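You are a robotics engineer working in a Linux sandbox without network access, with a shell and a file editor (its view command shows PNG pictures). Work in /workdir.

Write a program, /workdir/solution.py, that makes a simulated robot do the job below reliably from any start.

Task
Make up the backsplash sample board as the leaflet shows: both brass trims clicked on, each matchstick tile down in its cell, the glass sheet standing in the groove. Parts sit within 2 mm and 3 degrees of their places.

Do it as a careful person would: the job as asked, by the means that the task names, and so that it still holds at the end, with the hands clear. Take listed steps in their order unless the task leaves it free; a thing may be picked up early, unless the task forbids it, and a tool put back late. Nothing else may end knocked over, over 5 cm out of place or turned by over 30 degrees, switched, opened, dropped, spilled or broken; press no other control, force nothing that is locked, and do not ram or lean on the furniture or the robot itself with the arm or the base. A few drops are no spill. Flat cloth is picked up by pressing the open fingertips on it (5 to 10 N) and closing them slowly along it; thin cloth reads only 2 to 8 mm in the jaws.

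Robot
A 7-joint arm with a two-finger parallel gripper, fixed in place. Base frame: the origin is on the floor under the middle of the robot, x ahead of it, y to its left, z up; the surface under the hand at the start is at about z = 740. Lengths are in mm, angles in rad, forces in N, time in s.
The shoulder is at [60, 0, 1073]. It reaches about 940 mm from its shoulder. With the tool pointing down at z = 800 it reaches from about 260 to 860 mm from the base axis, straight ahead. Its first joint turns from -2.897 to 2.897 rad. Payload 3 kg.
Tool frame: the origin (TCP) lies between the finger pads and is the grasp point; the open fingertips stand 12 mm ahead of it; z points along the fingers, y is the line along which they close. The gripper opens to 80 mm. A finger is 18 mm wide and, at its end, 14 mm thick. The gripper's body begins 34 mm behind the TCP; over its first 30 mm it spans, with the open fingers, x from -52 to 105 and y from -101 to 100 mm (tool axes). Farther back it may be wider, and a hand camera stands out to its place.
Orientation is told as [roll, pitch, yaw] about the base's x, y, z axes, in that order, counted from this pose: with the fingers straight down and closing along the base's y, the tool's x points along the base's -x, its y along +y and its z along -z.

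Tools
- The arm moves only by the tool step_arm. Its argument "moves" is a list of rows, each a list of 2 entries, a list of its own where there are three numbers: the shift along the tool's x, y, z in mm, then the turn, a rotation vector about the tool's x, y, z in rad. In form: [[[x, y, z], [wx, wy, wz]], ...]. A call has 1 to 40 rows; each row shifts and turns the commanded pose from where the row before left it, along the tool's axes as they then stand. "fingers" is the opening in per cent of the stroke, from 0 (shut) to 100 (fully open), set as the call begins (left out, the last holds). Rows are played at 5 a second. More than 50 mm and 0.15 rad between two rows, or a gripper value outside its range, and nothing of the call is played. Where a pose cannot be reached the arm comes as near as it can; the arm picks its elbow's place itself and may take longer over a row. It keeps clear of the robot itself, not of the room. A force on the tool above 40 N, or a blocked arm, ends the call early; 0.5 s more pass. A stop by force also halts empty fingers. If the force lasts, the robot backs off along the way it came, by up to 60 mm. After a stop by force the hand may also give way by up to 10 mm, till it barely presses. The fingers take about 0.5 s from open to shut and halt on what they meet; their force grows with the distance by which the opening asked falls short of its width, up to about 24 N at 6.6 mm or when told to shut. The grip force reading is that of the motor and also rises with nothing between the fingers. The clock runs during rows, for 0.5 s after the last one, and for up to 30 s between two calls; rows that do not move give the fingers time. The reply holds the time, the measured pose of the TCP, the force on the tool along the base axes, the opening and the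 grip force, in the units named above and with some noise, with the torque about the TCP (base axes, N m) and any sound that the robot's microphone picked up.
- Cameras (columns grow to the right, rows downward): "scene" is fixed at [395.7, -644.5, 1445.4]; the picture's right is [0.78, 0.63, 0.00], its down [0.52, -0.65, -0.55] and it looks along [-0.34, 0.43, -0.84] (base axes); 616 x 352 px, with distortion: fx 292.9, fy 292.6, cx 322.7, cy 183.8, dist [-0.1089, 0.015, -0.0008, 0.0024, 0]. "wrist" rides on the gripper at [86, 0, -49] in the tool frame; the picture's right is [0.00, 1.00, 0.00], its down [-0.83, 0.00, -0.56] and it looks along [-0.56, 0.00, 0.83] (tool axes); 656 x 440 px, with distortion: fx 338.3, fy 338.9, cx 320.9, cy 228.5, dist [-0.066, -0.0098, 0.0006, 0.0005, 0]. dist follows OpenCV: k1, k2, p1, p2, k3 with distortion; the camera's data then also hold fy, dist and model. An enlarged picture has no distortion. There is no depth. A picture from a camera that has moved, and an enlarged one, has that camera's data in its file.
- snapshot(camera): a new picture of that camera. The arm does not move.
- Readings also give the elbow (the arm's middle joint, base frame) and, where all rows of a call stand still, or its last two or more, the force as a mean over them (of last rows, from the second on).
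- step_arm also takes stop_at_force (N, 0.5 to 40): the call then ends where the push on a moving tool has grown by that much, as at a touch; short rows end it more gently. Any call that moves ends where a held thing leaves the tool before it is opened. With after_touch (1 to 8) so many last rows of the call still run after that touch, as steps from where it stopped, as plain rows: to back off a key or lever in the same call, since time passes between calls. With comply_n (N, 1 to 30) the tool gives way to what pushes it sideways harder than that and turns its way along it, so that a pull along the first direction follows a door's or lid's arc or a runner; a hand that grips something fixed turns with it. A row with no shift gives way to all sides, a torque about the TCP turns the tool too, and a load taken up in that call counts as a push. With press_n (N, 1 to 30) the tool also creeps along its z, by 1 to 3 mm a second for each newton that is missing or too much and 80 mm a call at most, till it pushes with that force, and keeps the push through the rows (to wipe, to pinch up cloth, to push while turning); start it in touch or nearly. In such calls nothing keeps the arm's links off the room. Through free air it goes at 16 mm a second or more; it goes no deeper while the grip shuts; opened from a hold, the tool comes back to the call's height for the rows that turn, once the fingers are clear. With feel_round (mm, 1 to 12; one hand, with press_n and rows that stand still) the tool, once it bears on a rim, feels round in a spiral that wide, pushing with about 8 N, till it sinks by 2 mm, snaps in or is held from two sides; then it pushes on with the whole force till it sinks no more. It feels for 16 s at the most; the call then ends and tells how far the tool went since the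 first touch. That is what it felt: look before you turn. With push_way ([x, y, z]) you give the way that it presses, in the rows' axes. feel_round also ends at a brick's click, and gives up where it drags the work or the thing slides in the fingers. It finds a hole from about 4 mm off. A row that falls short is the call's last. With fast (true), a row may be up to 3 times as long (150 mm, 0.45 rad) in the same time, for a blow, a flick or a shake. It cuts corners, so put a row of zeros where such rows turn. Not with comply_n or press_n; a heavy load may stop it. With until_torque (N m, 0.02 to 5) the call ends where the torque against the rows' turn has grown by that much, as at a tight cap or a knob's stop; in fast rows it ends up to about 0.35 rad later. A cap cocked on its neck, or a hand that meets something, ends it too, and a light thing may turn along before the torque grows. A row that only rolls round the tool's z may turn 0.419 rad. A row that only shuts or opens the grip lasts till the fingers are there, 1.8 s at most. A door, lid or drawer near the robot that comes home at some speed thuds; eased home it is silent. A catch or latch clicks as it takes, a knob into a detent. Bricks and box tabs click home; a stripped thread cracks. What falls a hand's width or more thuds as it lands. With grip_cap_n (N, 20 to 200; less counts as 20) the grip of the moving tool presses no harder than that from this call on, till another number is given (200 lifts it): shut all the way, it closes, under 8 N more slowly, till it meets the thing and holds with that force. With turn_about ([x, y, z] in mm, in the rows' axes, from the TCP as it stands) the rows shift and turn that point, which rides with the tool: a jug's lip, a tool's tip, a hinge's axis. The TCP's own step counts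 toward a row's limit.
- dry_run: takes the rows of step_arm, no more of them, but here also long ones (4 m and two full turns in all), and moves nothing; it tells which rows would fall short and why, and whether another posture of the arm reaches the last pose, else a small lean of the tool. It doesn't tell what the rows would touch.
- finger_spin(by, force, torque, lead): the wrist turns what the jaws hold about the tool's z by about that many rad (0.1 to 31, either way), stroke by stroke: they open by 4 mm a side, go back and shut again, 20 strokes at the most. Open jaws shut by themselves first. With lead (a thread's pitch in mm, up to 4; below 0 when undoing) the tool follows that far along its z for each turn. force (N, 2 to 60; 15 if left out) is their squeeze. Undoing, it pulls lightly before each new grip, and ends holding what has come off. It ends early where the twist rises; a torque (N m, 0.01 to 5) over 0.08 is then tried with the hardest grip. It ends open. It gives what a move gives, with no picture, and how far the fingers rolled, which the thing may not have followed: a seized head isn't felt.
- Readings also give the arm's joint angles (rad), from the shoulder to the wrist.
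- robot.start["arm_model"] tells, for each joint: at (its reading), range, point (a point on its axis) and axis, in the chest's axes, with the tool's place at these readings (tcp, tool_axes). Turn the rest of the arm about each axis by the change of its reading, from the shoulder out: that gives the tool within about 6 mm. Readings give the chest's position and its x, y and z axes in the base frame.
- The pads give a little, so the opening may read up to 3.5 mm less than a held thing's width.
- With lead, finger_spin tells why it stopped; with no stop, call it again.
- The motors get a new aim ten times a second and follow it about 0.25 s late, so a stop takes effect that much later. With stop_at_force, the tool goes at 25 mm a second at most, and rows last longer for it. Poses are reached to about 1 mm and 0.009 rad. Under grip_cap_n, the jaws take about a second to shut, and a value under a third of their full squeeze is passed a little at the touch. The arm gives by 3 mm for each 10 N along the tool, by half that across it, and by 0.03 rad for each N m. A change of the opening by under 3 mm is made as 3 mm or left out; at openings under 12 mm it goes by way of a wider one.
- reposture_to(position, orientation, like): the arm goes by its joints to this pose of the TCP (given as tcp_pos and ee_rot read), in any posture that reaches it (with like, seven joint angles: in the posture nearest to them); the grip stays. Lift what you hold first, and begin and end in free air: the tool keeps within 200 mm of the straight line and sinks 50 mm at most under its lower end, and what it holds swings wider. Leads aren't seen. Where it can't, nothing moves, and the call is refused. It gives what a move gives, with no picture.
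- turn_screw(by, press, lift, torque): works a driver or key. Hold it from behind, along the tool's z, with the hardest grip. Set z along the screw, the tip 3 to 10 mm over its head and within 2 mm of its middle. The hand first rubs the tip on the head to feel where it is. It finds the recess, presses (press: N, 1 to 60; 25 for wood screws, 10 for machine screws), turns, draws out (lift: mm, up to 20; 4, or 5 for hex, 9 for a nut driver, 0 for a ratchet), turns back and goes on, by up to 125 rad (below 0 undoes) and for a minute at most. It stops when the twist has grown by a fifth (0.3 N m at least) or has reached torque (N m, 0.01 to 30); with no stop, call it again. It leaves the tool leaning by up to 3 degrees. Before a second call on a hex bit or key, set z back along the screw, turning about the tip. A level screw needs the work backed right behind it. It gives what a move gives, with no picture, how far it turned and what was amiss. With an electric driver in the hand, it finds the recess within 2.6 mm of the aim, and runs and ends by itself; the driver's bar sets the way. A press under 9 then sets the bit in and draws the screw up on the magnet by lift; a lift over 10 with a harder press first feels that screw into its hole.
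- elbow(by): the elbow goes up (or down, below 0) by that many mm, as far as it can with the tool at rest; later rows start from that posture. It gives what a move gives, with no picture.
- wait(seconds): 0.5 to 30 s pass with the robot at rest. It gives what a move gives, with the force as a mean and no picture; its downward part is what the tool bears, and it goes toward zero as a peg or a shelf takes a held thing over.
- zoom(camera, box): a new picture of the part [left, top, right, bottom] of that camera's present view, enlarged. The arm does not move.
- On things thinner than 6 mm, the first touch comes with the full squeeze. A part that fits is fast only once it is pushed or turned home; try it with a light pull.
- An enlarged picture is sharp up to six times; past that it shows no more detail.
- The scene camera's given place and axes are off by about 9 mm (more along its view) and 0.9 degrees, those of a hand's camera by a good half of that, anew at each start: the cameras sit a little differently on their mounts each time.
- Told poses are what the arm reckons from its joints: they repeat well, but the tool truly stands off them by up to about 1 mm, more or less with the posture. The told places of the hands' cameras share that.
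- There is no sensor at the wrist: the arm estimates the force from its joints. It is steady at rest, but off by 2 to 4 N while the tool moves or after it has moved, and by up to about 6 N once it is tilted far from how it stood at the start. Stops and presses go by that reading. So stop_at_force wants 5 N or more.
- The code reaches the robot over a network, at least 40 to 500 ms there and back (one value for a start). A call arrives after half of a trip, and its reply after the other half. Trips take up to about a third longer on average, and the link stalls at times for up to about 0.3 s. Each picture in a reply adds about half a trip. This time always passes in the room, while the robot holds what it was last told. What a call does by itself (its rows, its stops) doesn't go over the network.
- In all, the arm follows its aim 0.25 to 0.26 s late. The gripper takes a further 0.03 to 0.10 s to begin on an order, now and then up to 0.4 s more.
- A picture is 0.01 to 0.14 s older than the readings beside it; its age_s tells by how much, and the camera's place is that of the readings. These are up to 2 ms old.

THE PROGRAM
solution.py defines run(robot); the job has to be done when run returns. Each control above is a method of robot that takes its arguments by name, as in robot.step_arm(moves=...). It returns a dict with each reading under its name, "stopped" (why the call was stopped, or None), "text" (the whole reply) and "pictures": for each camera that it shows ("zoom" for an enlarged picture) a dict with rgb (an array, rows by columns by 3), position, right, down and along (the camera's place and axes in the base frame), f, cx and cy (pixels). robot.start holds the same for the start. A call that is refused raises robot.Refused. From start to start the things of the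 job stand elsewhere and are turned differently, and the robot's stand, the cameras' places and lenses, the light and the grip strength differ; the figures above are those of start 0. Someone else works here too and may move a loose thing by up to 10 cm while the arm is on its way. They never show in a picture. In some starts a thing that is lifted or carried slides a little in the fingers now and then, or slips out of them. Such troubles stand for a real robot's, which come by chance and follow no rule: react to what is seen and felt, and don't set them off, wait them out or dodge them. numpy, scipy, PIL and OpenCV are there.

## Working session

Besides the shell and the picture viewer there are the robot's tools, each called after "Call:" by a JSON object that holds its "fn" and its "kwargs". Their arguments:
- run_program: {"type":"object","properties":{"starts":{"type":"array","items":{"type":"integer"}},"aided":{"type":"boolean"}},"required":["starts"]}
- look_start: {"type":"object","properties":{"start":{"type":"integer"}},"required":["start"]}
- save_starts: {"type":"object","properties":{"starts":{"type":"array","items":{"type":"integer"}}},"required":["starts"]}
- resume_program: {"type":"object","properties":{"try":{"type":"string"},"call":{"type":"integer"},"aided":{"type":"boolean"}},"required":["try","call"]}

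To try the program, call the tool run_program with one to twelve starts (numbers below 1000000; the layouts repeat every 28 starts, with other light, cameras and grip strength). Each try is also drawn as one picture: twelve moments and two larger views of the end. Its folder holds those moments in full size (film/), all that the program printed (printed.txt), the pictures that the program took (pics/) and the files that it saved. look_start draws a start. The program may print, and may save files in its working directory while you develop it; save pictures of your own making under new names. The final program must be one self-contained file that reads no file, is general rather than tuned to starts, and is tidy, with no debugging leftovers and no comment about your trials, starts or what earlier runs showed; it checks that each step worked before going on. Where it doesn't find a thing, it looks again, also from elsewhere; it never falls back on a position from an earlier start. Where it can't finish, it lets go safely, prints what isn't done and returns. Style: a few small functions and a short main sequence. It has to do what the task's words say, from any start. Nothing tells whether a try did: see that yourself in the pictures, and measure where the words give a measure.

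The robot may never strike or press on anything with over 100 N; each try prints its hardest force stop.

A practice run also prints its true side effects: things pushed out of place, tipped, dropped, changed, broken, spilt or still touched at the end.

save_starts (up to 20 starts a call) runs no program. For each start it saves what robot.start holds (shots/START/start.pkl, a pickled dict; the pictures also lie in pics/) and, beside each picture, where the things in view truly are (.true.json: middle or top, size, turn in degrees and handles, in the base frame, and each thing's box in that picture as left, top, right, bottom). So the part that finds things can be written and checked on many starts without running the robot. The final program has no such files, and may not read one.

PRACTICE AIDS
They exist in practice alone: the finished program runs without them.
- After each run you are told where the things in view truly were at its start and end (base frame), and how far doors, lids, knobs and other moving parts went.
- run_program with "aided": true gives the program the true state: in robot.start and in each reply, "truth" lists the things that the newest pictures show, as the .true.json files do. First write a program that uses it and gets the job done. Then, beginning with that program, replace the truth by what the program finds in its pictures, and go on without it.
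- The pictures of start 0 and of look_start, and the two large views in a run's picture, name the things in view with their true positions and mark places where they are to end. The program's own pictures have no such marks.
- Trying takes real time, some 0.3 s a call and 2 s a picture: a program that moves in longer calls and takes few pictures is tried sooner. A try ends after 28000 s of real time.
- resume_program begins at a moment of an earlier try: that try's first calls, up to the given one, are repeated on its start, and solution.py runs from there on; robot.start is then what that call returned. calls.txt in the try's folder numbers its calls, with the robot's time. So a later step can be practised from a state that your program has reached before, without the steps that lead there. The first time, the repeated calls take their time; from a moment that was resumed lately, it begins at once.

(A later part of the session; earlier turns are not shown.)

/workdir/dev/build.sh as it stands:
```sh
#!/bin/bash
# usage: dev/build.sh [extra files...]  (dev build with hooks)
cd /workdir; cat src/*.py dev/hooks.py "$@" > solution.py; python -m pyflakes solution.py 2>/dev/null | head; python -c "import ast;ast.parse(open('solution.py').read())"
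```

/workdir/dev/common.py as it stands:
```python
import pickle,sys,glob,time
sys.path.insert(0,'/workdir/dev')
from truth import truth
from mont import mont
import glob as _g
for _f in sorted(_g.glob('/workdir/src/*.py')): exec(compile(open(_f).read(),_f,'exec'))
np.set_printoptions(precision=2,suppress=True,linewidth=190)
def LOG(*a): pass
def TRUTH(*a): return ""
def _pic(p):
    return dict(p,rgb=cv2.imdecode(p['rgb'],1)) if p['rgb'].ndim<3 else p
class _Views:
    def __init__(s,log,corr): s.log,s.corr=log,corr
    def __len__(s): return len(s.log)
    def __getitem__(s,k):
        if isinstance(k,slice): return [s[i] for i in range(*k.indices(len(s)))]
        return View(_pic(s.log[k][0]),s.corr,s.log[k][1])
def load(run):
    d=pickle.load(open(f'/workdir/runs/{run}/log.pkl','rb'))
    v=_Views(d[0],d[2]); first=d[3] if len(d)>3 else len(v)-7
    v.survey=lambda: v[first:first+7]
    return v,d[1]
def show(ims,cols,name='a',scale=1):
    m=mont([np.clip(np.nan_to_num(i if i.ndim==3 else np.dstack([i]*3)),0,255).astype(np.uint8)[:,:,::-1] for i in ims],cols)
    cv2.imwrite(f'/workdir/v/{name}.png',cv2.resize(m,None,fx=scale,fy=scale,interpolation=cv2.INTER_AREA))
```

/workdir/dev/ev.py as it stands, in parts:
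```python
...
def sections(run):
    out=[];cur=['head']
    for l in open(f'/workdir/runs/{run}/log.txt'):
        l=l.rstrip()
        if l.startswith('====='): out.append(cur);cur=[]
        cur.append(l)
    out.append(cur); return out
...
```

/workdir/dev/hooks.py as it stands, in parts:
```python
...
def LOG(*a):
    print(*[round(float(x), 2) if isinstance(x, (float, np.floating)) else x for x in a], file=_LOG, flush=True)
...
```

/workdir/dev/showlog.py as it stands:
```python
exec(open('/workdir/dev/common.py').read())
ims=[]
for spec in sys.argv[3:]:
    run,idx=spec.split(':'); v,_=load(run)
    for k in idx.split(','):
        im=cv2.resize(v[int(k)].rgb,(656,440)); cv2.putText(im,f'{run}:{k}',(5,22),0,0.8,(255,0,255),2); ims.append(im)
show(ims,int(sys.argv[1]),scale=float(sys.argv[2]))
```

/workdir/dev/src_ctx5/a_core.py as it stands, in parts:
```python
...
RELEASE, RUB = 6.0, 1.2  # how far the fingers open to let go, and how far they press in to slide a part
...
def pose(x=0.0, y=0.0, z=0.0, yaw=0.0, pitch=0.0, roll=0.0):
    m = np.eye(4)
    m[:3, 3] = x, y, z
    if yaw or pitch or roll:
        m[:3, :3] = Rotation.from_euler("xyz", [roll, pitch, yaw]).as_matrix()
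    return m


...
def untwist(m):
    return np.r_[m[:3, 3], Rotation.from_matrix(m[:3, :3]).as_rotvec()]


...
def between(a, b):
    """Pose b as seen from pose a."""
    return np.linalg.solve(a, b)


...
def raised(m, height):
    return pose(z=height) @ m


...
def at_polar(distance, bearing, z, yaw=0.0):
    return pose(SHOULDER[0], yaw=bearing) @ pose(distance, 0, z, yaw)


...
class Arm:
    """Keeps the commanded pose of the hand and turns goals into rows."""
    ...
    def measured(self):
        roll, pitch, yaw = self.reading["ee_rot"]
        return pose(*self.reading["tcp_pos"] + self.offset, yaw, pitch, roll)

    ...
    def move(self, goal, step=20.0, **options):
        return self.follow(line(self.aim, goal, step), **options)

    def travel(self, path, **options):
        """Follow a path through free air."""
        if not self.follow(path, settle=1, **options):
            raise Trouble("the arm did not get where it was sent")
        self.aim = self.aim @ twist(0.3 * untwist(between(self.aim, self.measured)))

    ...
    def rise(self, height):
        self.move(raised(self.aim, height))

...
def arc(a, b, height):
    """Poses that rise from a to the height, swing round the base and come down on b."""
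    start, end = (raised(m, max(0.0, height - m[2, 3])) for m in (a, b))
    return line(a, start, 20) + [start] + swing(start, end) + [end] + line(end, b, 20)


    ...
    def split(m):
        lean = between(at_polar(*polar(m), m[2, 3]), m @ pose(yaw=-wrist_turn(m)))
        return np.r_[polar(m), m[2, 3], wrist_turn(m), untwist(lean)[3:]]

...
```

```bash
cd /workdir && python dev/showlog.py 4 0.6 026_start2:37,207,226,235,242,249,253,264,282,408,439,462,505,523 026_start6:108,230
```

```text
(no output)
```

View /workdir/v/a.png

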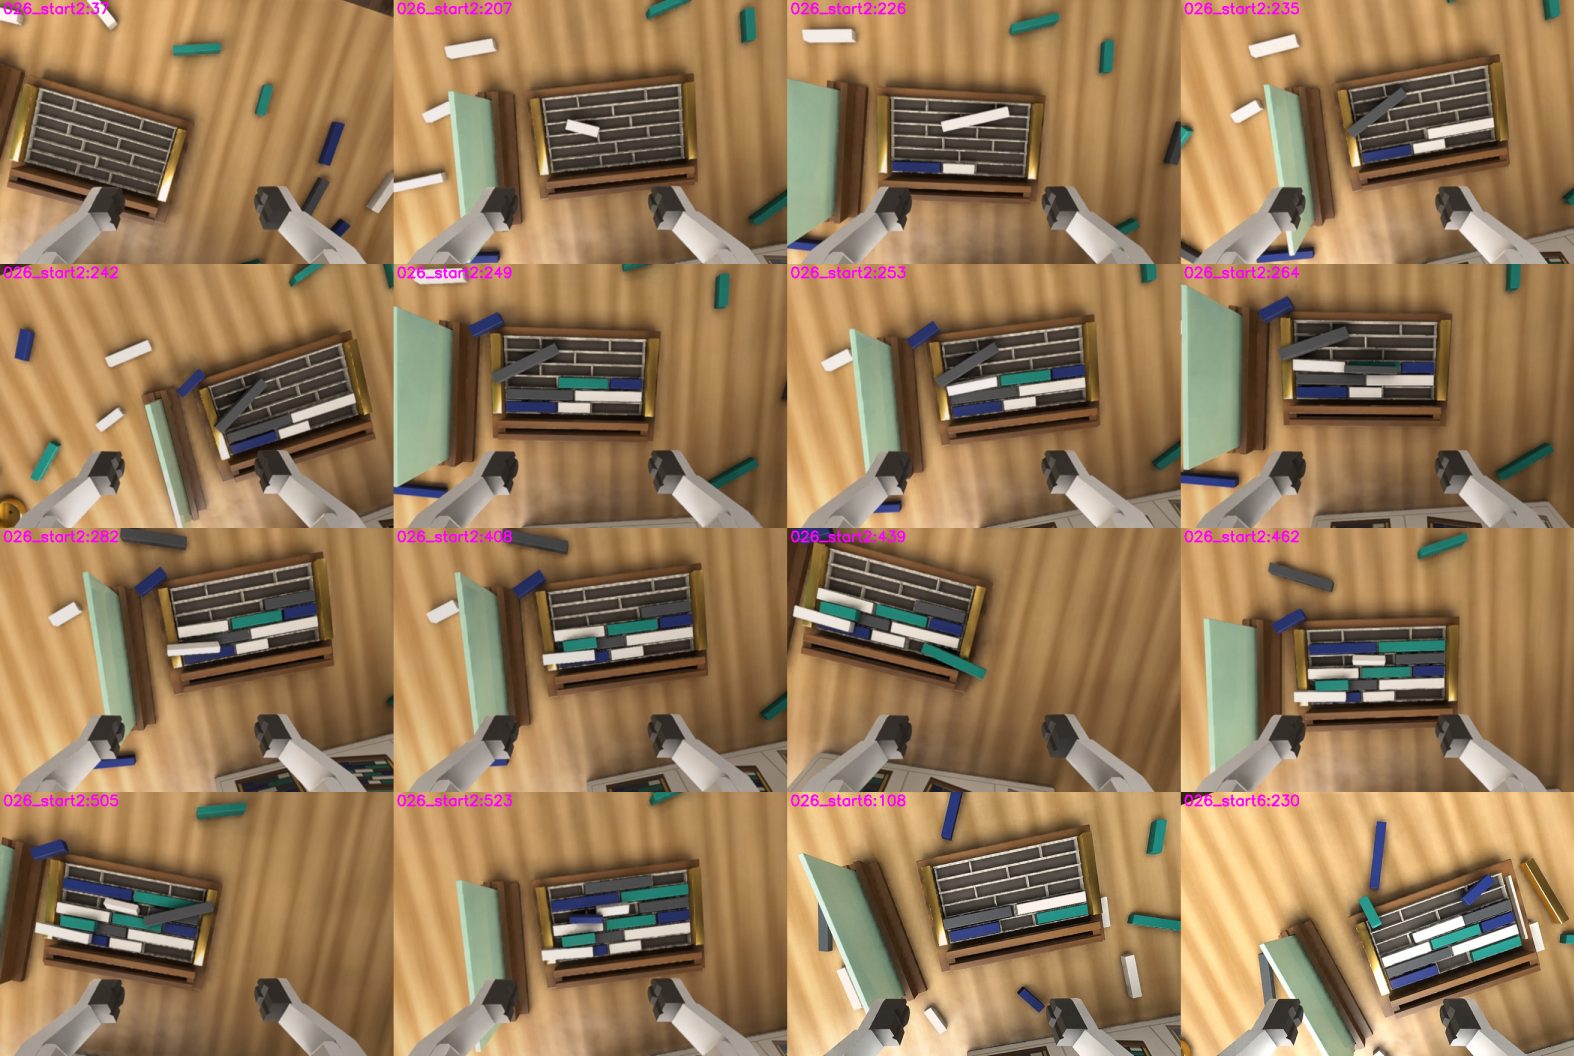

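```bash
cd /workdir && python dev/ev.py 026_start2:0,2 22 | cut -c1-190; python dev/ev.py 026_start6:2,3 16 | cut -c1-190
```

```text
026_start2 ===== 0 brass 114.5 call 31
grip [568.58 295.44] 588.16 [0. 0.] 13.8 27.8 turn -0.49
v15 hover (([-1.37, -0.03, 0.19]), (0.92)) | true medium [-40. 73. -1.] yaw -10 tilt 0
gripped 13.8 13.5 26.1 -0.6
v16 in hand [-0.66 0.03 -8.37] [-0.66 0.03 0.43] 1.0 0.64 1.0 | true medium [-39.4 73.2 -9.5] yaw -10 tilt 0
v17 in hand [-0.31 0.06 -8.95] [ 0.35 0.03 -0.58] 0.98 0.81 0.98 | true short [-141. 114. -50.1] yaw 3 tilt 0
down [1.12 0.4 1.11] 779.4 [0.9, 2.7, 4.7] False
pressed 4.01 [0.7, 1.4, 0.9] 0 tilt 0.0
v18 laid [ 0.2 -0.31 0.24] 0.75 | true short [-140.7 113.8 -21.6] yaw 3 tilt 0
v19 NOT SEATED [ 0.4 -0.22 0.23] 0.7 | true short [-140.7 113.8 -21.6] yaw 3 tilt 0
sweep [58.44 0. 23.88] 0.55 True None
sweep [-66.25 0. 19.6 ] 0.0 True None
sweep [ 0. 13.9 19.6] 0.0 True None
sweep [ -0. -13.9 19.6] 0.0 True None
pressed 4.32 [0.4, 3.3, 6.6] 0 tilt 0.0
v20 laid [-0.52 -1.56 0.9 ] 0.8 | true short [-140.7 113.8 -21.6] yaw 3 tilt 0
v21 NOT SEATED [ 0.48 0.1 -0.53] 0.7 | true short [-140.7 113.8 -21.6] yaw 3 tilt 0
sweep [58.44 0. 23.88] 0.55 True None
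sweep [-66.25 0. 19.6 ] 0.0 True None
sweep [ 0. 13.9 19.6] 0.0 True None
sweep [ -0. -13.9 19.6] 0.0 True None
pressed 4.26 [1.9, 2.1, 2.7] 0 tilt 0.0
026_start2 ===== 2 teal 74.0 call 174
grip [714.69 135.99] 668.66 [0. 0.] 74.0 80.0 turn 0.31
v35 hover (([ 0.2 , -0.39, 0.3 ]), (1.0)) | true medium [0.1 0.3 0. ] yaw 0 tilt 0
gripped 74.0 73.2 26.7 -1.08
v36 in hand [-0.11 0.01 -9.35] [-0.11 0.01 -0.03] 1.0 0.39 1.0 | true medium [ 0.6 0.7 -9. ] yaw -90 tilt 0
INJECT drop [-74.74 118.84 38.47] 105.32
TROUBLE it slipped out of the fingers t: 387.1 | tcp_pos: [457.8, 119.8, 807.9] | ee_rot: [-0.002, 0.002, -2.88] | force: [0.8, 2.1, -1.7] | mean force: [0.73, 2.05, -1.6
v37 fallen? 0.0 [ 48.39 115.99 16.3 ] 0.57 | true long m [133.1 148.9 -32.3] yaw -62 tilt 0
grip [344.32 99.03] 301.07 [0. 0.] 74.0 80.0 turn 0.01
v38 hover (([ 0.69, 3.58, -0.1 ]), (1.0)) | true medium [0.3 3.8 2. ] yaw 1 tilt 90
gripped 74.0 73.4 27.5 -0.8
v39 in hand [ 2.99 0.13 -9.88] [ 2.99 0.13 -0.27] 0.45 0.36 0.23 | true medium [ 0.5 0.6 -6.4] yaw -89 tilt 90
PICK FAILED None
v40 fallen? 0.0 [ 26.83 -117.86 13.6 ] 0.74 | true short [ -83.8 -157. -29.6] yaw -71 tilt 0
grip [344.93 98.15] 301.36 [0. 0.] 74.0 80.0 turn 0.03
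v41 hover (([-0.29, 3.05, -1.4 ]), (1.0)) | true medium [-0.6 3.5 2. ] yaw -1 tilt 90
gripped 74.0 73.2 27.4 -0.17
v42 in hand [ 3.13 -0.01 -10.59] [ 3.13 -0.01 -0.36] 0.41 0.32 0.34 | true medium [ 0.7 1.2 -6.9] yaw -90 tilt 90
PICK FAILED None
reposture [-0.066, -0.229, 0.068, 2.466, 0.016, 0.902, -0.009] [-0.35 0.26 -0.71 -0. 0. -0. ] None
v43 fallen? 0.0 [ 27.63 -117.78 13.6 ] 0.75 | true short [ -84.6 -157.1 -29.6] yaw -71 tilt 0
grip [345.96 96.04] 301.65 [0. 0.] 74.0 80.0 turn 0.05
026_start6 ===== 2 teal 74.0 call 71
grip [ 718.05 -405.56] 772.98 [0. 0.] 74.0 80.0 turn 2.52
v24 hover (([-0.33, 0.2 , 0.25]), (1.0)) | true medium [-0.7 0.9 0. ] yaw 0 tilt 0
gripped 74.0 73.3 28.0 -0.7
v25 in hand [-0.2 -0.3 -9.2] [-0.2 -0.3 0.49] 1.0 0.52 1.0 | true medium [ 0.6 0.6 -9.5] yaw -90 tilt 0
INJECT drop [-69.71 -3.62 54.23] 112.96
TROUBLE it slipped out of the fingers t: 154.7 | tcp_pos: [462.9, -51.5, 823.2] | ee_rot: [0.002, 0.0, 0.398] | force: [1.2, -2.3, -0.9] | mean force: [1.22, -2.38, -0.89
v26 fallen? 0.23 [-109.35 -22.24 -19. ] 0.5 | true medium [-40.5 0.8 3. ] yaw -2 tilt 180
grip [384.61 -62.17] 330.51 [0. 0.] 74.0 80.0 turn 1.5
v27 hover (([ 0.23, -0.89, -0.04]), (1.0)) | true medium [-0.6 0. 0. ] yaw -0 tilt 180
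gripped 74.0 73.3 28.2 -0.53
v28 in hand [-0.28 -0.18 -9.47] [-0.28 -0.18 0.4 ] 1.0 0.68 0.95 | true medium [ 0.9 1.1 -9.7] yaw -90 tilt 180
TROUBLE there is no room to set it down t: 170.8 | tcp_pos: [384.6, -62.3, 754.3] | ee_rot: [0.0, 0.002, 1.318] | force: [0.2, -0.6, 0.9] | mean force: [0.16, -0.59, 0.86
grip [384.6 -63.09] 330.67 [0. 0.] 74.0 80.0 turn 1.51
v29 hover (([0.46, 0.09, 0.01]), (1.0)) | true medium [0.1 1.2 0. ] yaw -0 tilt 180
gripped 74.0 73.3 28.3 -0.23
026_start6 ===== 3 white 48.0 call 113
grip [ 510.63 -482.6 ] 660.29 [0. 0.] 48.0 62.0 turn 1.26
v33 hover (([-2.54, -2.21, -1.94]), (1.0)) | true short [-3.9 -2.2 0. ] yaw -2 tilt 0
gripped 48.0 47.2 28.1 0.02
v34 in hand [ -0.47 -0.16 -10.36] [-0.47 -0.16 0.07] 1.0 0.57 1.0 | true short [ -0.3 1.2 -10.3] yaw -89 tilt 0
INJECT drop [ 15.91 122.57 53.12] 62.03
TROUBLE it slipped out of the fingers t: 218.3 | tcp_pos: [549.2, 73.3, 824.5] | ee_rot: [-0.002, 0.004, -0.492] | force: [0.2, -1.0, 0.3] | mean force: [0.2, -0.96, 0.3]
v35 fallen? 0.95 [155.31 172.5 -19. ] 0.73 | true medium [20.5 0.4 3. ] yaw 0 tilt 0
slide [594.53 88.06 765.28] 541.73 by [23.28 5.84 -1.2 ] turn 1.39 tilt 0.55 refused 0
touched True 5.21
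slid [0.2, 0.4, -0.5] None
v36 fallen? 0.91 [ 60.73 139.96 -19. ] 1.0 | true short [0.1 0.6 3. ] yaw 0 tilt 0
slide [594.29 88.29 765.28] 541.54 by [23.29 5.8 -1.2 ] turn 1.39 tilt 0.55 refused 0
touched True 4.97
slid [-0.7, 0.1, -0.7] None
v37 fallen? 0.91 [ 60.44 140.08 -19. ] 1.0 | true short [0.4 0.4 3. ] yaw 0 tilt 0
```

```bash
cd /workdir && python dev/ev.py 026_start2:11 34 | cut -c1-170 | tail -26; python dev/ev.py 026_start2:15 26 | cut -c1-170 | tail -16;  python dev/ev.py 026_start6:14 16 | cut -c1-170 | tail -8
```

```text
survey again
v283 v284 ..v288 v289 fallen? 0.77 [ 37.18 -86.17 12.8 ] 0.98 | true medium [-0.1 1.7 6.2] yaw -1 tilt 57
fallen? 0.73 [ 37.03 -89.44 12.8 ] 1.0 | true medium [3.1 1.9 6.2] yaw -1 tilt 57
fallen? 0.63 [ 36.69 -92.85 12.8 ] 0.91 | true medium [6.6 1.7 6.2] yaw -3 tilt 57
fallen? 0.12 [46.9 81.35 10.5 ] 1.0 | true long m [-28.4 18.2 -5.5] yaw -0 tilt 0
fallen? 0.39 [-29.59 40.19 7.4 ] 0.84 | true medium [ 25.6 -19.3 -2.4] yaw 1 tilt 180
fallen? 0.65 [ 31.84 -89.04 12.8 ] 1.0 | true medium [ 3.4 -3.2 6.2] yaw 1 tilt 57
fallen? 0.44 [ 32.75 -102.56 12.8 ] 0.86 | true medium [16.6 -0.7 6.2] yaw 0 tilt 57
grip [568.51 -90.3 ] 516.47 [0. 0.] 15.0 22.0 turn -1.5
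v290 hover None | true medium [3.1 1.9 6.2] yaw -1 tilt 57
v291 fallen? 0.78 [ 33.35 -86.75 12.8 ] 0.35 | true medium [ 0.8 -2.1 6.2] yaw -0 tilt 57
NO STROKE 0
survey again
v292 v293 ..v297 v298 fallen? 0.72 [ 40.05 -83.35 12.8 ] 0.95 | true medium [-3.2 4.3 6.2] yaw -1 tilt 57
fallen? 0.81 [ 34.21 -87.14 12.8 ] 1.0 | true medium [ 1.1 -1.2 6.2] yaw -0 tilt 57
fallen? 0.71 [ 35.17 -93.68 12.8 ] 1.0 | true medium [7.5 0.5 6.2] yaw -1 tilt 57
fallen? 0.39 [31.07 70.15 12.8 ] 0.86 | true long m [-17.4 1.5 -7.8] yaw 2 tilt 0
fallen? 0.58 [ 27.7 -89.18 12.8 ] 0.98 | true medium [ 4.2 -7.3 6.2] yaw 2 tilt 57
fallen? 0.6 [ 30.64 -80.41 12.8 ] 0.98 | true medium [-4.9 -5.7 6.2] yaw 2 tilt 57
fallen? 0.31 [ 102.7 -163.47 30. ] 0.5 | true medium [ 60.4 82.7 -11. ] yaw 6 tilt 57
grip [565.7 -87.99] 513.3 [0. 0.] 15.0 29.0 turn -1.51
v299 hover None | true medium [ 1.1 -1.2 6.2] yaw -0 tilt 57
reposture [0.016, -0.23, -0.014, 2.468, -0.005, 0.899, 0.003] [ 0.03 0.47 0.08 -0. -0. 0. ] None
v300 fallen? 0.79 [ 34.36 -88.62 12.8 ] 0.42 | true medium [ 2.6 -0.8 6.2] yaw 2 tilt 57
grip [563.15 69.32] 507.9 [0. 0.] 15.0 29.0 turn 1.4
v301 hover (([-4.52, 2.73, 2.28]), (0.77)) | true long m [-17.4 1.5 -7.8] yaw 2 tilt 0
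PICK FAILED stopped in row 5: the force on the tool changed by as much as was asked; the commanded pose now lies on the row's line, as far along as the tool got
v464 fallen? 0.88 [ 42.6 -73.38 12. ] 0.65 | true medium [ 9.7 -5.2 -7. ] yaw 4 tilt 180
grip [574.14 -74.25] 519.47 [0. 0.] 48.0 62.0 turn 3.21
v465 hover (([-0.21, 1.61, 0.3 ]), (0.75)) | true medium [ 9.7 -5.2 -7. ] yaw 4 tilt 180
PICK FAILED stopped in row 5: the force on the tool changed by as much as was asked; the commanded pose now lies on the row's line, as far along as the tool got
v466 fallen? 0.88 [ 43.02 -73.21 12. ] 0.6 | true medium [ 9.5 -4.7 -7. ] yaw 5 tilt 180
grip [574.57 -74.08] 519.87 [0. 0.] 48.0 62.0 turn 3.2
v467 hover (([-0.35, 1.55, 0.56]), (0.68)) | true medium [ 9.5 -4.7 -7. ] yaw 5 tilt 180
PICK FAILED stopped in row 5: the force on the tool changed by as much as was asked; the commanded pose now lies on the row's line, as far along as the tool got
v468 fallen? 0.86 [ 40.96 -101.35 12.8 ] 0.59 | true medium [15.3 -1.7 3.2] yaw 0 tilt 2
NO STROKE 0
grip [574.39 -74.21] 519.71 [0. 0.] 48.0 62.0 turn 3.2
v469 hover (([-0.26, 0.94, 0.58]), (0.68)) | true medium [ 9.6 -4.8 -7. ] yaw 5 tilt 180
PICK FAILED stopped in row 5: the force on the tool changed by as much as was asked; the commanded pose now lies on the row's line, as far along as the tool got
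v470 fallen? 0.86 [ 44.11 -73.45 12. ] 0.5 | true medium [ 9.6 -3.8 -7. ] yaw 3 tilt 180
survey again
grip [ 402.04 -124.12] 363.86 [-16. 0.] 15.0 29.0 turn 1.75
v293 hover None | true long m [0.1 0.1 2. ] yaw 0 tilt 90
v294 fallen? 0.2 [ 41.92 -80.69 12.8 ] 0.5 | true medium [11.2 -5.6 -7.8] yaw 1 tilt 0
grip [ 401.6 -124.09] 363.44 [-16. 0.] 15.0 29.0 turn 1.74
v295 hover None | true long m [ 0.2 -0.4 2. ] yaw 0 tilt 90
v296 fallen? 0.2 [ 43.82 -80.6 12.8 ] 0.52 | true medium [11.1 -3.7 -7.8] yaw 1 tilt 0
grip [ 401.36 -123.98] 363.18 [-16. 0.] 15.0 29.0 turn 1.75
v297 hover None | true long m [ 0.1 -0.6 2. ] yaw 0 tilt 90
```

```bash
cd /workdir && python - <<'E'
import re,glob,sys,numpy as np
sys.path.insert(0,'dev'); from ev import sections
np.set_printoptions(precision=2,suppress=True,linewidth=200)
D=[];G=[]
for run in [p.split('/')[-1] for p in sorted(glob.glob('runs/018*')+glob.glob('runs/025*')+glob.glob('runs/026*'))]:
    out=[]
    for k,sec in enumerate(sections(run)[1:]):
        for l in sec:
            if l.startswith('down') and l.endswith('False'): D.append(np.array(re.findall(r'\[([^\]]*)\]',l)[0].split(),float))
            if l.startswith('gripped'): G.append(float(l.split()[4]))
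        if k<2:
            d=[l for l in sec if l.startswith('down')][:1]; p=[l for l in sec if l.startswith('pressed')][:1]; h=[l for l in sec if l.startswith('in hand')][-1:]
            if d and p: out.append(re.sub(r'\s+',' ',re.findall(r'\[([^\]]*)\]',d[0])[0])+' '+d[0].split()[-1][0]+' p'+p[0].split()[1])
    print(run,' | '.join(out))
D=np.array(D); print(len(D),D.mean(0),D.std(0),np.abs(D).max(0)); G=np.array(G); print(G.mean(),G.std(),G.min(),G.max())
E
```

```text
018_start0 -0.56 0.06 1.58 T p0.48 | 0.08 0.06 0.45 F p0.58
018_start1  0.36 -0.19 0.64 T p0.94 | -0.15 0.16 -0.22 F p1.1
018_start10 -0.26 -0.09 2.46 T p0.56 | -0.28 -0.27 -0.14 F p0.34
018_start11 -0.43 0.22 1.26 T p0.56 | 0.07 0.13 0.28 F p0.21
018_start2 0.24 0.03 1.7  T p0.5 |  0.7 -0.17 0.48 F p0.61
018_start3 -0.48 0.24 1.62 T p0.42 | -0.18 0.04 1.15 F p8.27
018_start4 -0.47 -0.17 1.22 T p0.72 | -0.43 0.34 0.86 F p0.28
018_start5 -0.67 0.3 1.46 T p0.46 | 0.03 1.01 0.54 F p15.76
018_start6 0.66 0.17 4.73 T p1.23 | 0.09 0. 0.12 T p1.0
018_start7 -0. 0.06 1.89 T p0.69 | -0.23 0.3 1.87 T p1.06
018_start8 -1.07 0.33 1.49 T p0.39 | 0.75 0.48 0.15 F p0.73
018_start9 -0.54 0.26 1.7  T p1.1 | -0.17 -0.11 0.21 F p0.69
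025_start12 -0.09 0.39 0.24 F p0.84 | 0.14 0.43 0.25 F p0.77
025_start13 -0.3 0.37 0.31 F p0.21 | -0.5 -0.65 -0.01 F p0.31
025_start14 -0.29 0.12 0.16 F p0.16 | 0.26 0.29 0.48 F p0.17
025_start15  0.37 0.29 -0.23 F p0.47 | -0.14 0.38 0.53 F p0.36
025_start16 -0.02 0.73 0.08 F p0.68 | -0.22 0.41 0.27 F p0.67
025_start17 0.74 0.94 4.34 T p3.64 |  0.09 -0.59 -0.21 F p0.11
025_start18 -0.08 -0.07 2.48 T p0.58 |  0.08 0.51 -0.05 F p0.93
025_start19 -0.08 0.28 -0.22 F p0.68 | -0.17 0.5 -0.58 F p0.44
026_start2 1.12 0.4 1.11 F p4.01 | -0.99 -0.46 0.  F p0.22
026_start6  0.45 -0.05 1.77 F p0.57 |  0.37 0.47 -0.15 F p0.74
348 [0.04 0.03 0.01] [0.4  0.36 0.41] [1.21 1.01 1.78]
-0.24787072243346006 0.4503912154029565 -1.66 1.78
```

```bash
cd /workdir && python - <<'E'
import re,glob,sys,numpy as np
sys.path.insert(0,'dev'); from ev import sections
np.set_printoptions(precision=2,suppress=True,linewidth=200)
arr=lambda l,i=0:np.array(re.findall(r'\[([^\]]*)\]',l)[i].split(),float)
for run in [p.split('/')[-1] for p in sorted(glob.glob('runs/018*')+glob.glob('runs/025*')+glob.glob('runs/026*'))]:
    out=[]
    for k,sec in enumerate(sections(run)[1:3]):
        g=lambda s:[l for l in sec if l.startswith(s)]
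        out.append(f"hand {arr(g('in hand')[0])[0]:5.1f} turn {float(g('grip [')[0].split('turn')[1].split()[0]):4.1f} down {arr(g('down')[0])[0]:5.2f} laid {arr(g('laid')[0])[0]:5.2f} {arr(g('laid')[0])[1]:5.2f}")
    print(f'{run:12}',' | '.join(out))
E
python - <<'E'
import json,glob
f=sorted(glob.glob('/workdir/shots/*/pics/*.true.json'))
seen=set()
for p in f:
    T=json.load(open(p)); T=T['things'] if isinstance(T,dict) else T
    for t in T:
        if t['name'] not in seen: seen.add(t['name']); print(t)
E
python dev/showlog.py 3 0.8 026_start2:16,17,18,19,20,21
```

```text
018_start0   hand  -0.2 turn -1.1 down -0.56 laid  0.44  0.29 | hand  -0.3 turn  0.8 down  0.08 laid -0.17  0.28
018_start1   hand   0.8 turn  1.6 down  0.36 laid -1.27 -0.25 | hand   0.1 turn -1.6 down -0.15 laid -0.85 -0.04
018_start10  hand  -0.2 turn -1.2 down -0.26 laid  0.60 -0.01 | hand   0.1 turn  1.2 down -0.28 laid  0.63  0.46
018_start11  hand  -0.3 turn  0.1 down -0.43 laid  0.02  0.19 | hand   7.6 turn  0.6 down  0.07 laid -0.41 -0.02
018_start2   hand  -0.6 turn -0.5 down  0.24 laid  0.82  0.32 | hand   0.7 turn  0.8 down  0.70 laid -0.14  0.04
018_start3   hand  -0.6 turn  1.2 down -0.48 laid -0.03  0.25 | hand   0.4 turn  1.1 down -0.18 laid  0.78  0.81
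018_start4   hand  -1.1 turn -1.3 down -0.47 laid  1.26 -0.07 | hand   0.1 turn  1.3 down -0.43 laid  0.24  0.10
018_start5   hand  -0.8 turn -1.2 down -0.67 laid -0.20  0.24 | hand   0.5 turn -1.1 down  0.03 laid  1.17  0.10
018_start6   hand  -1.0 turn  1.2 down  0.66 laid -0.07  0.07 | hand  -0.3 turn -0.5 down  0.09 laid  1.25 -0.17
018_start7   hand  -0.2 turn -0.9 down -0.00 laid  0.36 -0.18 | hand  -1.7 turn  1.0 down -0.23 laid  0.88  0.21
018_start8   hand  -0.3 turn -0.5 down -1.07 laid -0.48  0.89 | hand   0.5 turn -1.7 down  0.75 laid  1.80  0.49
018_start9   hand  -0.8 turn -0.1 down -0.54 laid  1.50  0.51 | hand   0.1 turn  0.1 down -0.17 laid  0.64  0.83
025_start12  hand  -0.6 turn -1.4 down -0.09 laid  1.17  0.32 | hand  -0.4 turn  1.4 down  0.14 laid -0.10  0.41
025_start13  hand  -0.2 turn -1.2 down -0.30 laid  1.36  0.55 | hand  -0.8 turn -1.5 down -0.50 laid  0.90  0.40
025_start14  hand  -0.1 turn -1.0 down -0.29 laid  0.09 -0.07 | hand  -1.5 turn  1.0 down  0.26 laid  0.73 -0.29
025_start15  hand  -1.0 turn  0.2 down  0.37 laid -0.11  0.54 | hand  -1.1 turn  0.3 down -0.14 laid -0.25  0.28
025_start16  hand  -0.5 turn  0.3 down -0.02 laid  1.38  0.07 | hand  -0.6 turn -0.3 down -0.22 laid  1.16 -0.13
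025_start17  hand  -0.9 turn -1.3 down  0.74 laid  0.71 -0.53 | hand  -0.7 turn  0.0 down  0.09 laid -0.28  0.44
025_start18  hand  -0.5 turn -0.4 down -0.08 laid  1.08 -0.01 | hand  15.4 turn -1.0 down  0.08 laid -0.36  0.27
025_start19  hand  -0.6 turn -1.7 down -0.08 laid  1.36 -0.03 | hand   0.4 turn  1.0 down -0.17 laid -0.37 -0.11
026_start2   hand  -0.7 turn -0.5 down  1.12 laid  0.20 -0.31 | hand   0.6 turn -0.0 down -0.99 laid -0.08  0.08
026_start6   hand  -1.9 turn  1.2 down  0.45 laid  1.21 -0.38 | hand  -0.9 turn -0.5 down  0.37 laid -0.03  0.11
{'name': 'medium matchstick tile', 'centre': [451.0, 246.0, 745.0], 'size': [74.0, 15.0, 10.0], 'yaw': 81.0, 'tilt': 0, 'foot_top_z': [740.0, 750.0], 'box': [493, 124, 508, 140]}
{'name': 'short matchstick tile', 'centre': [690.0, -265.0, 745.0], 'size': [48.0, 15.0, 10.0], 'yaw': 112.0, 'tilt': 0, 'foot_top_z': [740.0, 750.0], 'box': [516, 296, 527, 319]}
{'name': 'long matchstick tile', 'centre': [541.0, -422.0, 745.0], 'size': [100.0, 15.0, 10.0], 'yaw': -23.0, 'tilt': 0, 'foot_top_z': [740.0, 750.0], 'box': [417, 303, 455, 349]}
{'name': 'glass sheet', 'centre': [346.0, -540.0, 793.0], 'size': [200.0, 6.0, 90.0], 'yaw': -44.0, 'tilt': 0, 'foot_top_z': [748.0, 838.0], 'box': [160, 163, 211, 184]}
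```

View /workdir/v/a.png

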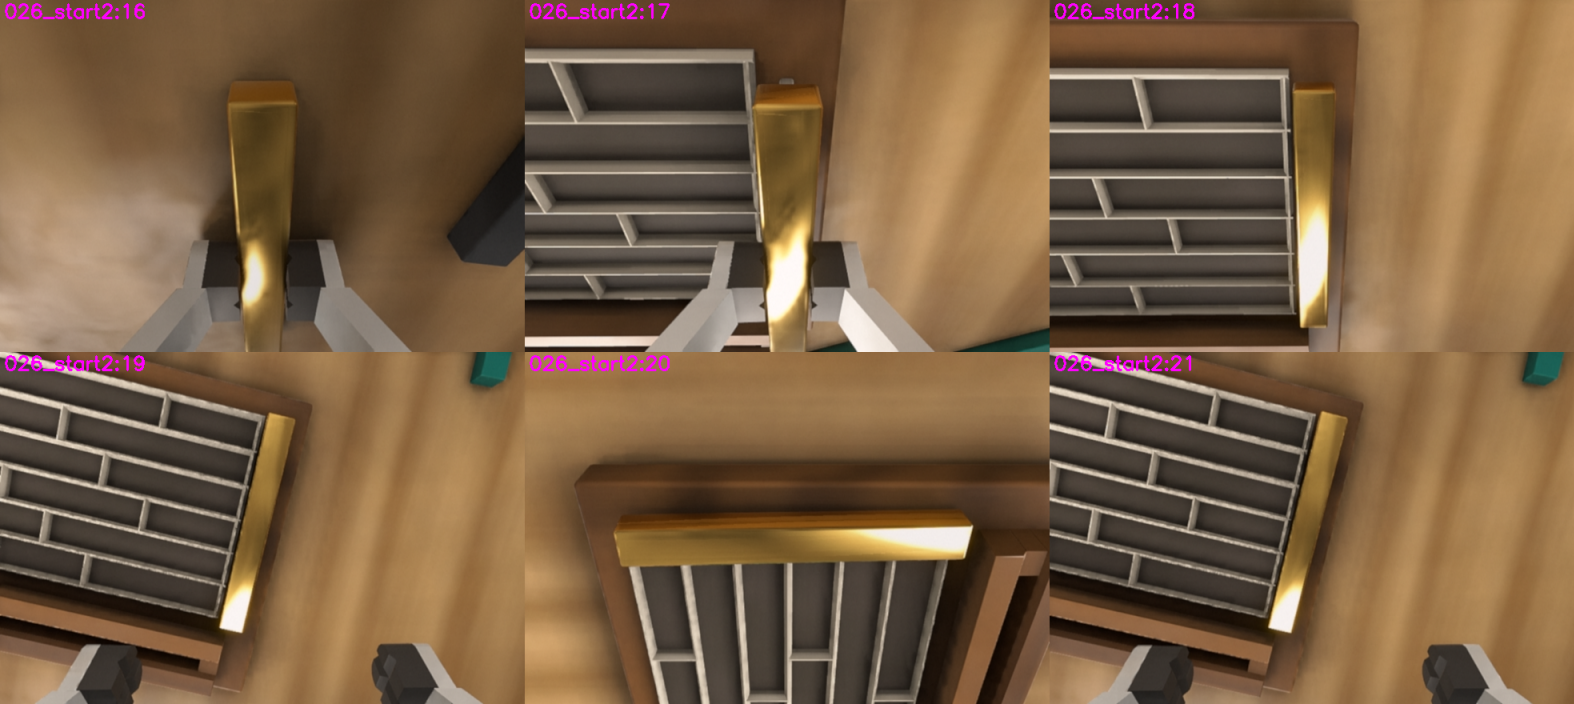

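```bash
cd /workdir && cat > dev/exp11.py <<'E'

def _exp(robot):
    arm=Arm(robot); rng=np.random.default_rng(1)
    for k in range(30):
        hand=at_polar(rng.uniform(380,760),rng.uniform(-.5,.5),960,rng.uniform(-1.5,3))
        arm.travel(arc(arm.aim,raised(hand,16),1010))
        e0=(arm.measured-raised(hand,16))[:3,3]
        arm.move(raised(hand,8),settle=1)
        e1=(arm.measured-raised(hand,8))[:3,3]; r1=untwist(between(hand,arm.measured))[3:]*57
        fix=k%2
        arm.move(pose(*-e1*fix)@hand,step=2,settle=1,stop_at_force=6)
        LOG(fix,e0,e1,(arm.measured-hand)[:3,3],r1,untwist(between(hand,arm.measured))[3:]*57)
        arm.rise(30)
_run=_exp
E
dev/build.sh dev/exp11.py; grep -n "press\|26" runs/026_start2/calls.txt | head -5; sed -n 40,52p runs/026_start2/calls.txt | cut -c1-200
```

```text
13:13 26.8 s step_arm
26:26 53.8 s step_arm
113:113 264.4 s step_arm
114:114 268.0 s step_arm
115:115 269.9 s step_arm
40 82.5 s zoom
41 83.7 s step_arm
42 85.3 s step_arm
43 86.5 s step_arm
44 87.5 s step_arm
45 89.6 s step_arm
46 90.5 s step_arm
47 93.4 s step_arm
48 94.9 s step_arm
49 95.1 s zoom
50 95.4 s dry_run
51 98.7 s step_arm
52 99.0 s zoom
```

Call:
{"fn": "run_program", "kwargs": {"starts": [2], "aided": true}}

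```text
start 2: the program ran to its end; ended at 258 s after 120 calls; force stops 0; side effects: none; picture: runs/027_start2/film.png
truly, at the start (base frame, mm): medium matchstick tile middle [715.0, 136.0, 745.0], turned 120.0 degrees; short matchstick tile middle [475.0, -276.0, 745.0], turned -71.0 degrees; medium matchstick tile middle [428.0, 361.0, 745.0], turned 2.0 degrees; long matchstick tile middle [588.0, -339.0, 745.0], turned 96.0 degrees; long matchstick tile middle [677.0, 480.0, 745.0], turned 12.0 degrees; short matchstick tile middle [575.0, 428.0, 745.0], turned -22.0 degrees; medium matchstick tile middle [508.0, -406.0, 745.0], turned 130.0 degrees; medium matchstick tile middle [383.0, -208.0, 745.0], turned 94.0 degrees; medium matchstick tile middle [526.0, 367.0, 745.0], turned 172.0 degrees; medium matchstick tile middle [482.0, 483.0, 745.0], turned 167.0 degrees; short matchstick tile middle [392.0, 228.0, 745.0], turned 3.0 degrees; long matchstick tile middle [699.0, 276.0, 745.0], turned -57.0 degrees; long matchstick tile middle [735.0, -272.0, 745.0], turned 85.0 degrees; short matchstick tile middle [336.0, -53.0, 745.0], turned -125.0 degrees; long matchstick tile middle [678.0, -461.0, 745.0], turned -135.0 degrees; short matchstick tile middle [319.0, -361.0, 745.0], turned 145.0 degrees
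truly, at the end (base frame, mm): medium matchstick tile middle [715.0, 136.0, 745.0], turned 120.0 degrees; short matchstick tile middle [475.0, -276.0, 745.0], turned -71.0 degrees; medium matchstick tile middle [428.0, 361.0, 745.0], turned 2.0 degrees; long matchstick tile middle [588.0, -339.0, 745.0], turned 96.0 degrees; long matchstick tile middle [677.0, 480.0, 745.0], turned 12.0 degrees; short matchstick tile middle [575.0, 428.0, 745.0], turned -22.0 degrees; medium matchstick tile middle [508.0, -406.0, 745.0], turned 130.0 degrees; medium matchstick tile middle [383.0, -208.0, 745.0], turned 94.0 degrees; medium matchstick tile middle [526.0, 367.0, 745.0], turned 172.0 degrees; medium matchstick tile middle [482.0, 483.0, 745.0], turned 167.0 degrees; short matchstick tile middle [392.0, 228.0, 745.0], turned 3.0 degrees; long matchstick tile middle [699.0, 276.0, 745.0], turned -57.0 degrees; long matchstick tile middle [735.0, -272.0, 745.0], turned 85.0 degrees; short matchstick tile middle [336.0, -53.0, 745.0], turned -125.0 degrees; long matchstick tile middle [678.0, -461.0, 745.0], turned -135.0 degrees; short matchstick tile middle [319.0, -361.0, 745.0], turned 145.0 degrees
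```

```bash
cd /workdir && sort -s -k1,1 runs/027_start2/log.txt
```

```text
0 [0.32 0.08 0.  ] [0.12 0.18 0.3 ] [-0.18 -0.32  0.5 ] [ 0.    0.   -0.07] [ 0.    0.   -0.07]
0 [-0.17 -0.42  0.  ] [ 0.03 -0.32  0.8 ] [ 0.43 -0.52  0.3 ] [-0.11 -0.11  0.21] [-0.11 -0.11  0.15]
0 [0.07 0.17 0.7 ] [ 0.07  0.17 -0.  ] [0.17 0.37 0.3 ] [-0.    0.11  0.01] [-0.    0.11  0.01]
0 [ 0.74 -0.12  1.  ] [ 0.14 -0.32  0.5 ] [ 0.44 -0.42 -0.3 ] [-0.11 -0.11  0.  ] [-0.11 -0.11  0.  ]
0 [-0.18 -0.56  0.1 ] [-0.48 -0.26 -0.4 ] [ 0.42  0.24 -0.2 ] [0.23 0.06 0.04] [0.23 0.06 0.04]
0 [ 0.78 -0.4   0.  ] [ 0.88 -0.2   0.6 ] [ 0.38 -0.2   0.3 ] [ 0.17  0.17 -0.03] [ 0.17  0.17 -0.03]
0 [-0.48  0.51 -0.2 ] [-0.48  0.41 -0.2 ] [-0.08  0.31  0.1 ] [-0.06  0.11  0.08] [-0.06  0.11  0.08]
0 [-0.48 -0.57  0.3 ] [-0.18  0.03 -0.1 ] [-0.28  0.53 -0.2 ] [-0.11  0.   -0.26] [-0.11  0.   -0.26]
0 [-0.42 -0.06  0.1 ] [-0.32 -0.06  0.1 ] [-0.02 -0.16  0.4 ] [ 0.   -0.11  0.15] [ 0.   -0.11  0.15]
0 [-0.24  0.25 -0.4 ] [ 0.06 -0.05 -0.3 ] [ 0.36 -0.05  0.1 ] [-0.11  0.11  0.11] [-0.11  0.11  0.11]
0 [-0.21 -0.01 -0.1 ] [-0.01 -0.11 -0.2 ] [ 0.09 -0.11  0.6 ] [-0.11 -0.17 -0.1 ] [-0.11 -0.17 -0.1 ]
0 [0.19 0.37 0.  ] [ 0.19 -0.03  0.7 ] [-0.01  0.27  0.1 ] [0.23 0.   0.22] [0.23 0.   0.22]
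0 [-0.64  1.09  0.3 ] [-0.14  0.79 -0.2 ] [-0.44  0.39 -0.2 ] [0.11 0.   0.2 ] [0.11 0.   0.2 ]
0 [ 0.16  0.65 -0.2 ] [-0.24  0.25  0.7 ] [-0.34  0.55  0.  ] [-0.06  0.11 -0.01] [-0.06  0.11 -0.01]
0 [ 0.19 -0.61 -0.5 ] [ 0.09 -0.41 -0.1 ] [-0.31  0.29 -0.3 ] [ 0.17 -0.   -0.14] [ 0.17 -0.   -0.14]
1 [-0.02 -0.18  0.1 ] [-0.22 -0.38 -0.4 ] [-0.22  0.12  0.4 ] [ 0.11  0.11 -0.05] [ 0.    0.11 -0.05]
1 [ 0.11 -0.33  1.  ] [ 0.31 -0.43  0.7 ] [-0.49  0.17  0.5 ] [ 0.11 -0.11  0.05] [ 0.11 -0.11  0.05]
1 [ 0.25 -0.35  1.1 ] [ 0.45 -0.25  0.1 ] [ 0.15 -0.15  0.1 ] [0.   0.   0.05] [0.   0.   0.05]
1 [0.2  0.01 0.4 ] [ 0.1   0.21 -0.2 ] [-0.6  -0.79  0.6 ] [-0.   -0.11 -0.09] [-0.   -0.11 -0.09]
1 [ 0.55 -0.08  0.6 ] [ 0.65 -0.08  0.9 ] [-0.05 -0.88 -0.8 ] [ 0.17 -0.17  0.1 ] [ 0.17 -0.17  0.1 ]
1 [ 0.17 -0.13  0.  ] [0.37 0.17 0.  ] [-0.13 -0.53  0.3 ] [-0.06 -0.23  0.07] [-0.06 -0.23  0.07]
1 [-0.27  0.44  0.5 ] [-0.37  0.64 -0.4 ] [ 0.13 -0.76  0.1 ] [ 0.11 -0.   -0.07] [ 0.11 -0.   -0.18]
1 [-0.37  0.05  0.3 ] [-0.37  0.05 -0.4 ] [ 0.33 -0.15  0.2 ] [-0.11  0.   -0.03] [-0.23  0.11 -0.03]
1 [ 0.24 -0.28 -0.2 ] [ 0.44 -0.38  0.4 ] [-0.36  0.02 -0.3 ] [0.23 0.   0.16] [0.23 0.   0.16]
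1 [-0.04 -0.37  0.2 ] [-0.04 -0.17  0.7 ] [-0.14  0.03 -0.1 ] [-0.   -0.11 -0.01] [-0.   -0.11 -0.01]
1 [-1.01 -0.32 -0.  ] [-0.81  0.28 -0.5 ] [-0.01  0.18  0.2 ] [ 0.11 -0.11 -0.06] [ 0.11 -0.17 -0.06]
1 [0.41 1.   0.1 ] [0.01 0.2  0.4 ] [0.51 0.3  0.  ] [ 0.   -0.11  0.14] [ 0.   -0.11  0.14]
1 [-0.56 -0.39  0.1 ] [-0.26 -0.19  0.2 ] [ 0.14  0.11 -0.6 ] [-0.11 -0.11  0.26] [-0.11 -0.11  0.26]
1 [-0.25  0.13  0.5 ] [ 0.15 -0.07  0.3 ] [-0.25  0.23 -0.7 ] [ 0.   -0.23  0.11] [ 0.   -0.23  0.11]
1 [-0.47  0.11  0.3 ] [-0.37 -0.09 -0.3 ] [0.63 0.21 0.1 ] [-0.28 -0.    0.26] [-0.28 -0.11  0.26]
```

```bash
cd /workdir && grep "^board" runs/026_start2/log.txt; cat > dev/exp11.py <<'E'

def _exp(robot):
    arm=Arm(robot); top=raised(arm.aim,-70); LOG(top[:3,3])
    way=np.array([1.0,0,0])
    for s in (-1,1,-1):
        arm.move(raised(top,8))
        arm.move(raised(top,-8),step=1.5,stop_at_force=5)
        LOG('touch',arm.measured[:3,3]-top[:3,3],arm.reading['force'])
        a=raised(arm.aim,-RUB)
        for d in (0,1,2,3):
            arm.move(pose(*way*s*d)@a,step=1,stop_at_force=18)
            LOG('  rub',s*d,arm.measured[:3,3]-top[:3,3],arm.reading['force'],arm.reading['stopped'])
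        arm.rise(8)
        arm.move(raised(top,8))
        arm.move(raised(top,-13),step=2,stop_at_force=26)
        LOG('press',arm.measured[:3,3]-top[:3,3],arm.snaps)
        if arm.snaps: break
_run=_exp
E
dev/build.sh dev/exp11.py
```

```text
board [531.82  -0.71] -0.21 19
```

Call:
{"fn": "resume_program", "kwargs": {"try": "026_start2", "call": 48, "aided": true}}

```text
start 2: the program ran to its end; ended at 107 s after 9 calls; force stops 0; side effects: bs trim2 is still touched; picture: runs/028_start2/film.png
truly, at the start (base frame, mm): medium matchstick tile middle [715.0, 136.0, 745.0], turned 120.0 degrees; short matchstick tile middle [475.0, -276.0, 745.0], turned -71.0 degrees; medium matchstick tile middle [428.0, 361.0, 745.0], turned 2.0 degrees; long matchstick tile middle [588.0, -339.0, 745.0], turned 96.0 degrees; long matchstick tile middle [677.0, 480.0, 745.0], turned 12.0 degrees; short matchstick tile middle [575.0, 428.0, 745.0], turned -22.0 degrees; medium matchstick tile middle [508.0, -406.0, 745.0], turned 130.0 degrees; medium matchstick tile middle [383.0, -208.0, 745.0], turned 94.0 degrees; medium matchstick tile middle [526.0, 367.0, 745.0], turned 172.0 degrees; medium matchstick tile middle [482.0, 483.0, 745.0], turned 167.0 degrees; short matchstick tile middle [392.0, 228.0, 745.0], turned 3.0 degrees; long matchstick tile middle [699.0, 276.0, 745.0], turned -57.0 degrees; long matchstick tile middle [735.0, -272.0, 745.0], turned 85.0 degrees; short matchstick tile middle [336.0, -53.0, 745.0], turned -125.0 degrees; long matchstick tile middle [678.0, -461.0, 745.0], turned -135.0 degrees; short matchstick tile middle [319.0, -361.0, 745.0], turned 145.0 degrees
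truly, at the end (base frame, mm): medium matchstick tile middle [715.0, 136.0, 745.0], turned 120.0 degrees; medium matchstick tile middle [428.0, 361.0, 745.0], turned 2.0 degrees; long matchstick tile middle [677.0, 480.0, 745.0], turned 12.0 degrees; short matchstick tile middle [575.0, 428.0, 745.0], turned -22.0 degrees; medium matchstick tile middle [383.0, -208.0, 745.0], turned 94.0 degrees; medium matchstick tile middle [526.0, 367.0, 745.0], turned 172.0 degrees; medium matchstick tile middle [482.0, 483.0, 745.0], turned 167.0 degrees; short matchstick tile middle [392.0, 228.0, 745.0], turned 3.0 degrees; long matchstick tile middle [699.0, 276.0, 745.0], turned -57.0 degrees; short matchstick tile middle [336.0, -53.0, 745.0], turned -125.0 degrees; short matchstick tile middle [319.0, -361.0, 745.0], turned 145.0 degrees; glass sheet middle [568.0, -193.0, 793.0], turned -5.0 degrees; edge trim middle [329.0, 174.0, 746.0], turned 168.0 degrees; edge trim middle [532.0, 115.0, 767.0], turned -90.0 degrees; sample board middle [547.0, 0.0, 759.0], turned -90.0 degrees; sheet rest middle [568.0, -193.0, 753.0], turned -5.0 degrees
```

```bash
cd /workdir && cat runs/028_start2/log.txt | cut -c1-200
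```

```text
[532.4 114.3 788.2]
touch [0.3 0.1 1.1] [1.2, 0.5, 2.0]
  rub 0 [0.4 0.1 1.1] [1.3, 0.6, 4.4] None
  rub -1 [-0.1  0.4  1.1] [3.0, 0.2, 3.8] None
  rub -2 [-0.9  0.2  1. ] [3.4, 1.7, 3.5] None
  rub -3 [-2.5 -0.2 -0.1] [2.3, 1.2, 0.4] None
  EVENT 9 107.2 snap stopped in row 11: the force on the tool changed by as much as was asked; the commanded pose now lies on the row's line, as far along as the tool got [531.9, 114.2, 785.4] 0.0
press [-0.5 -0.1 -2.8] 1
```

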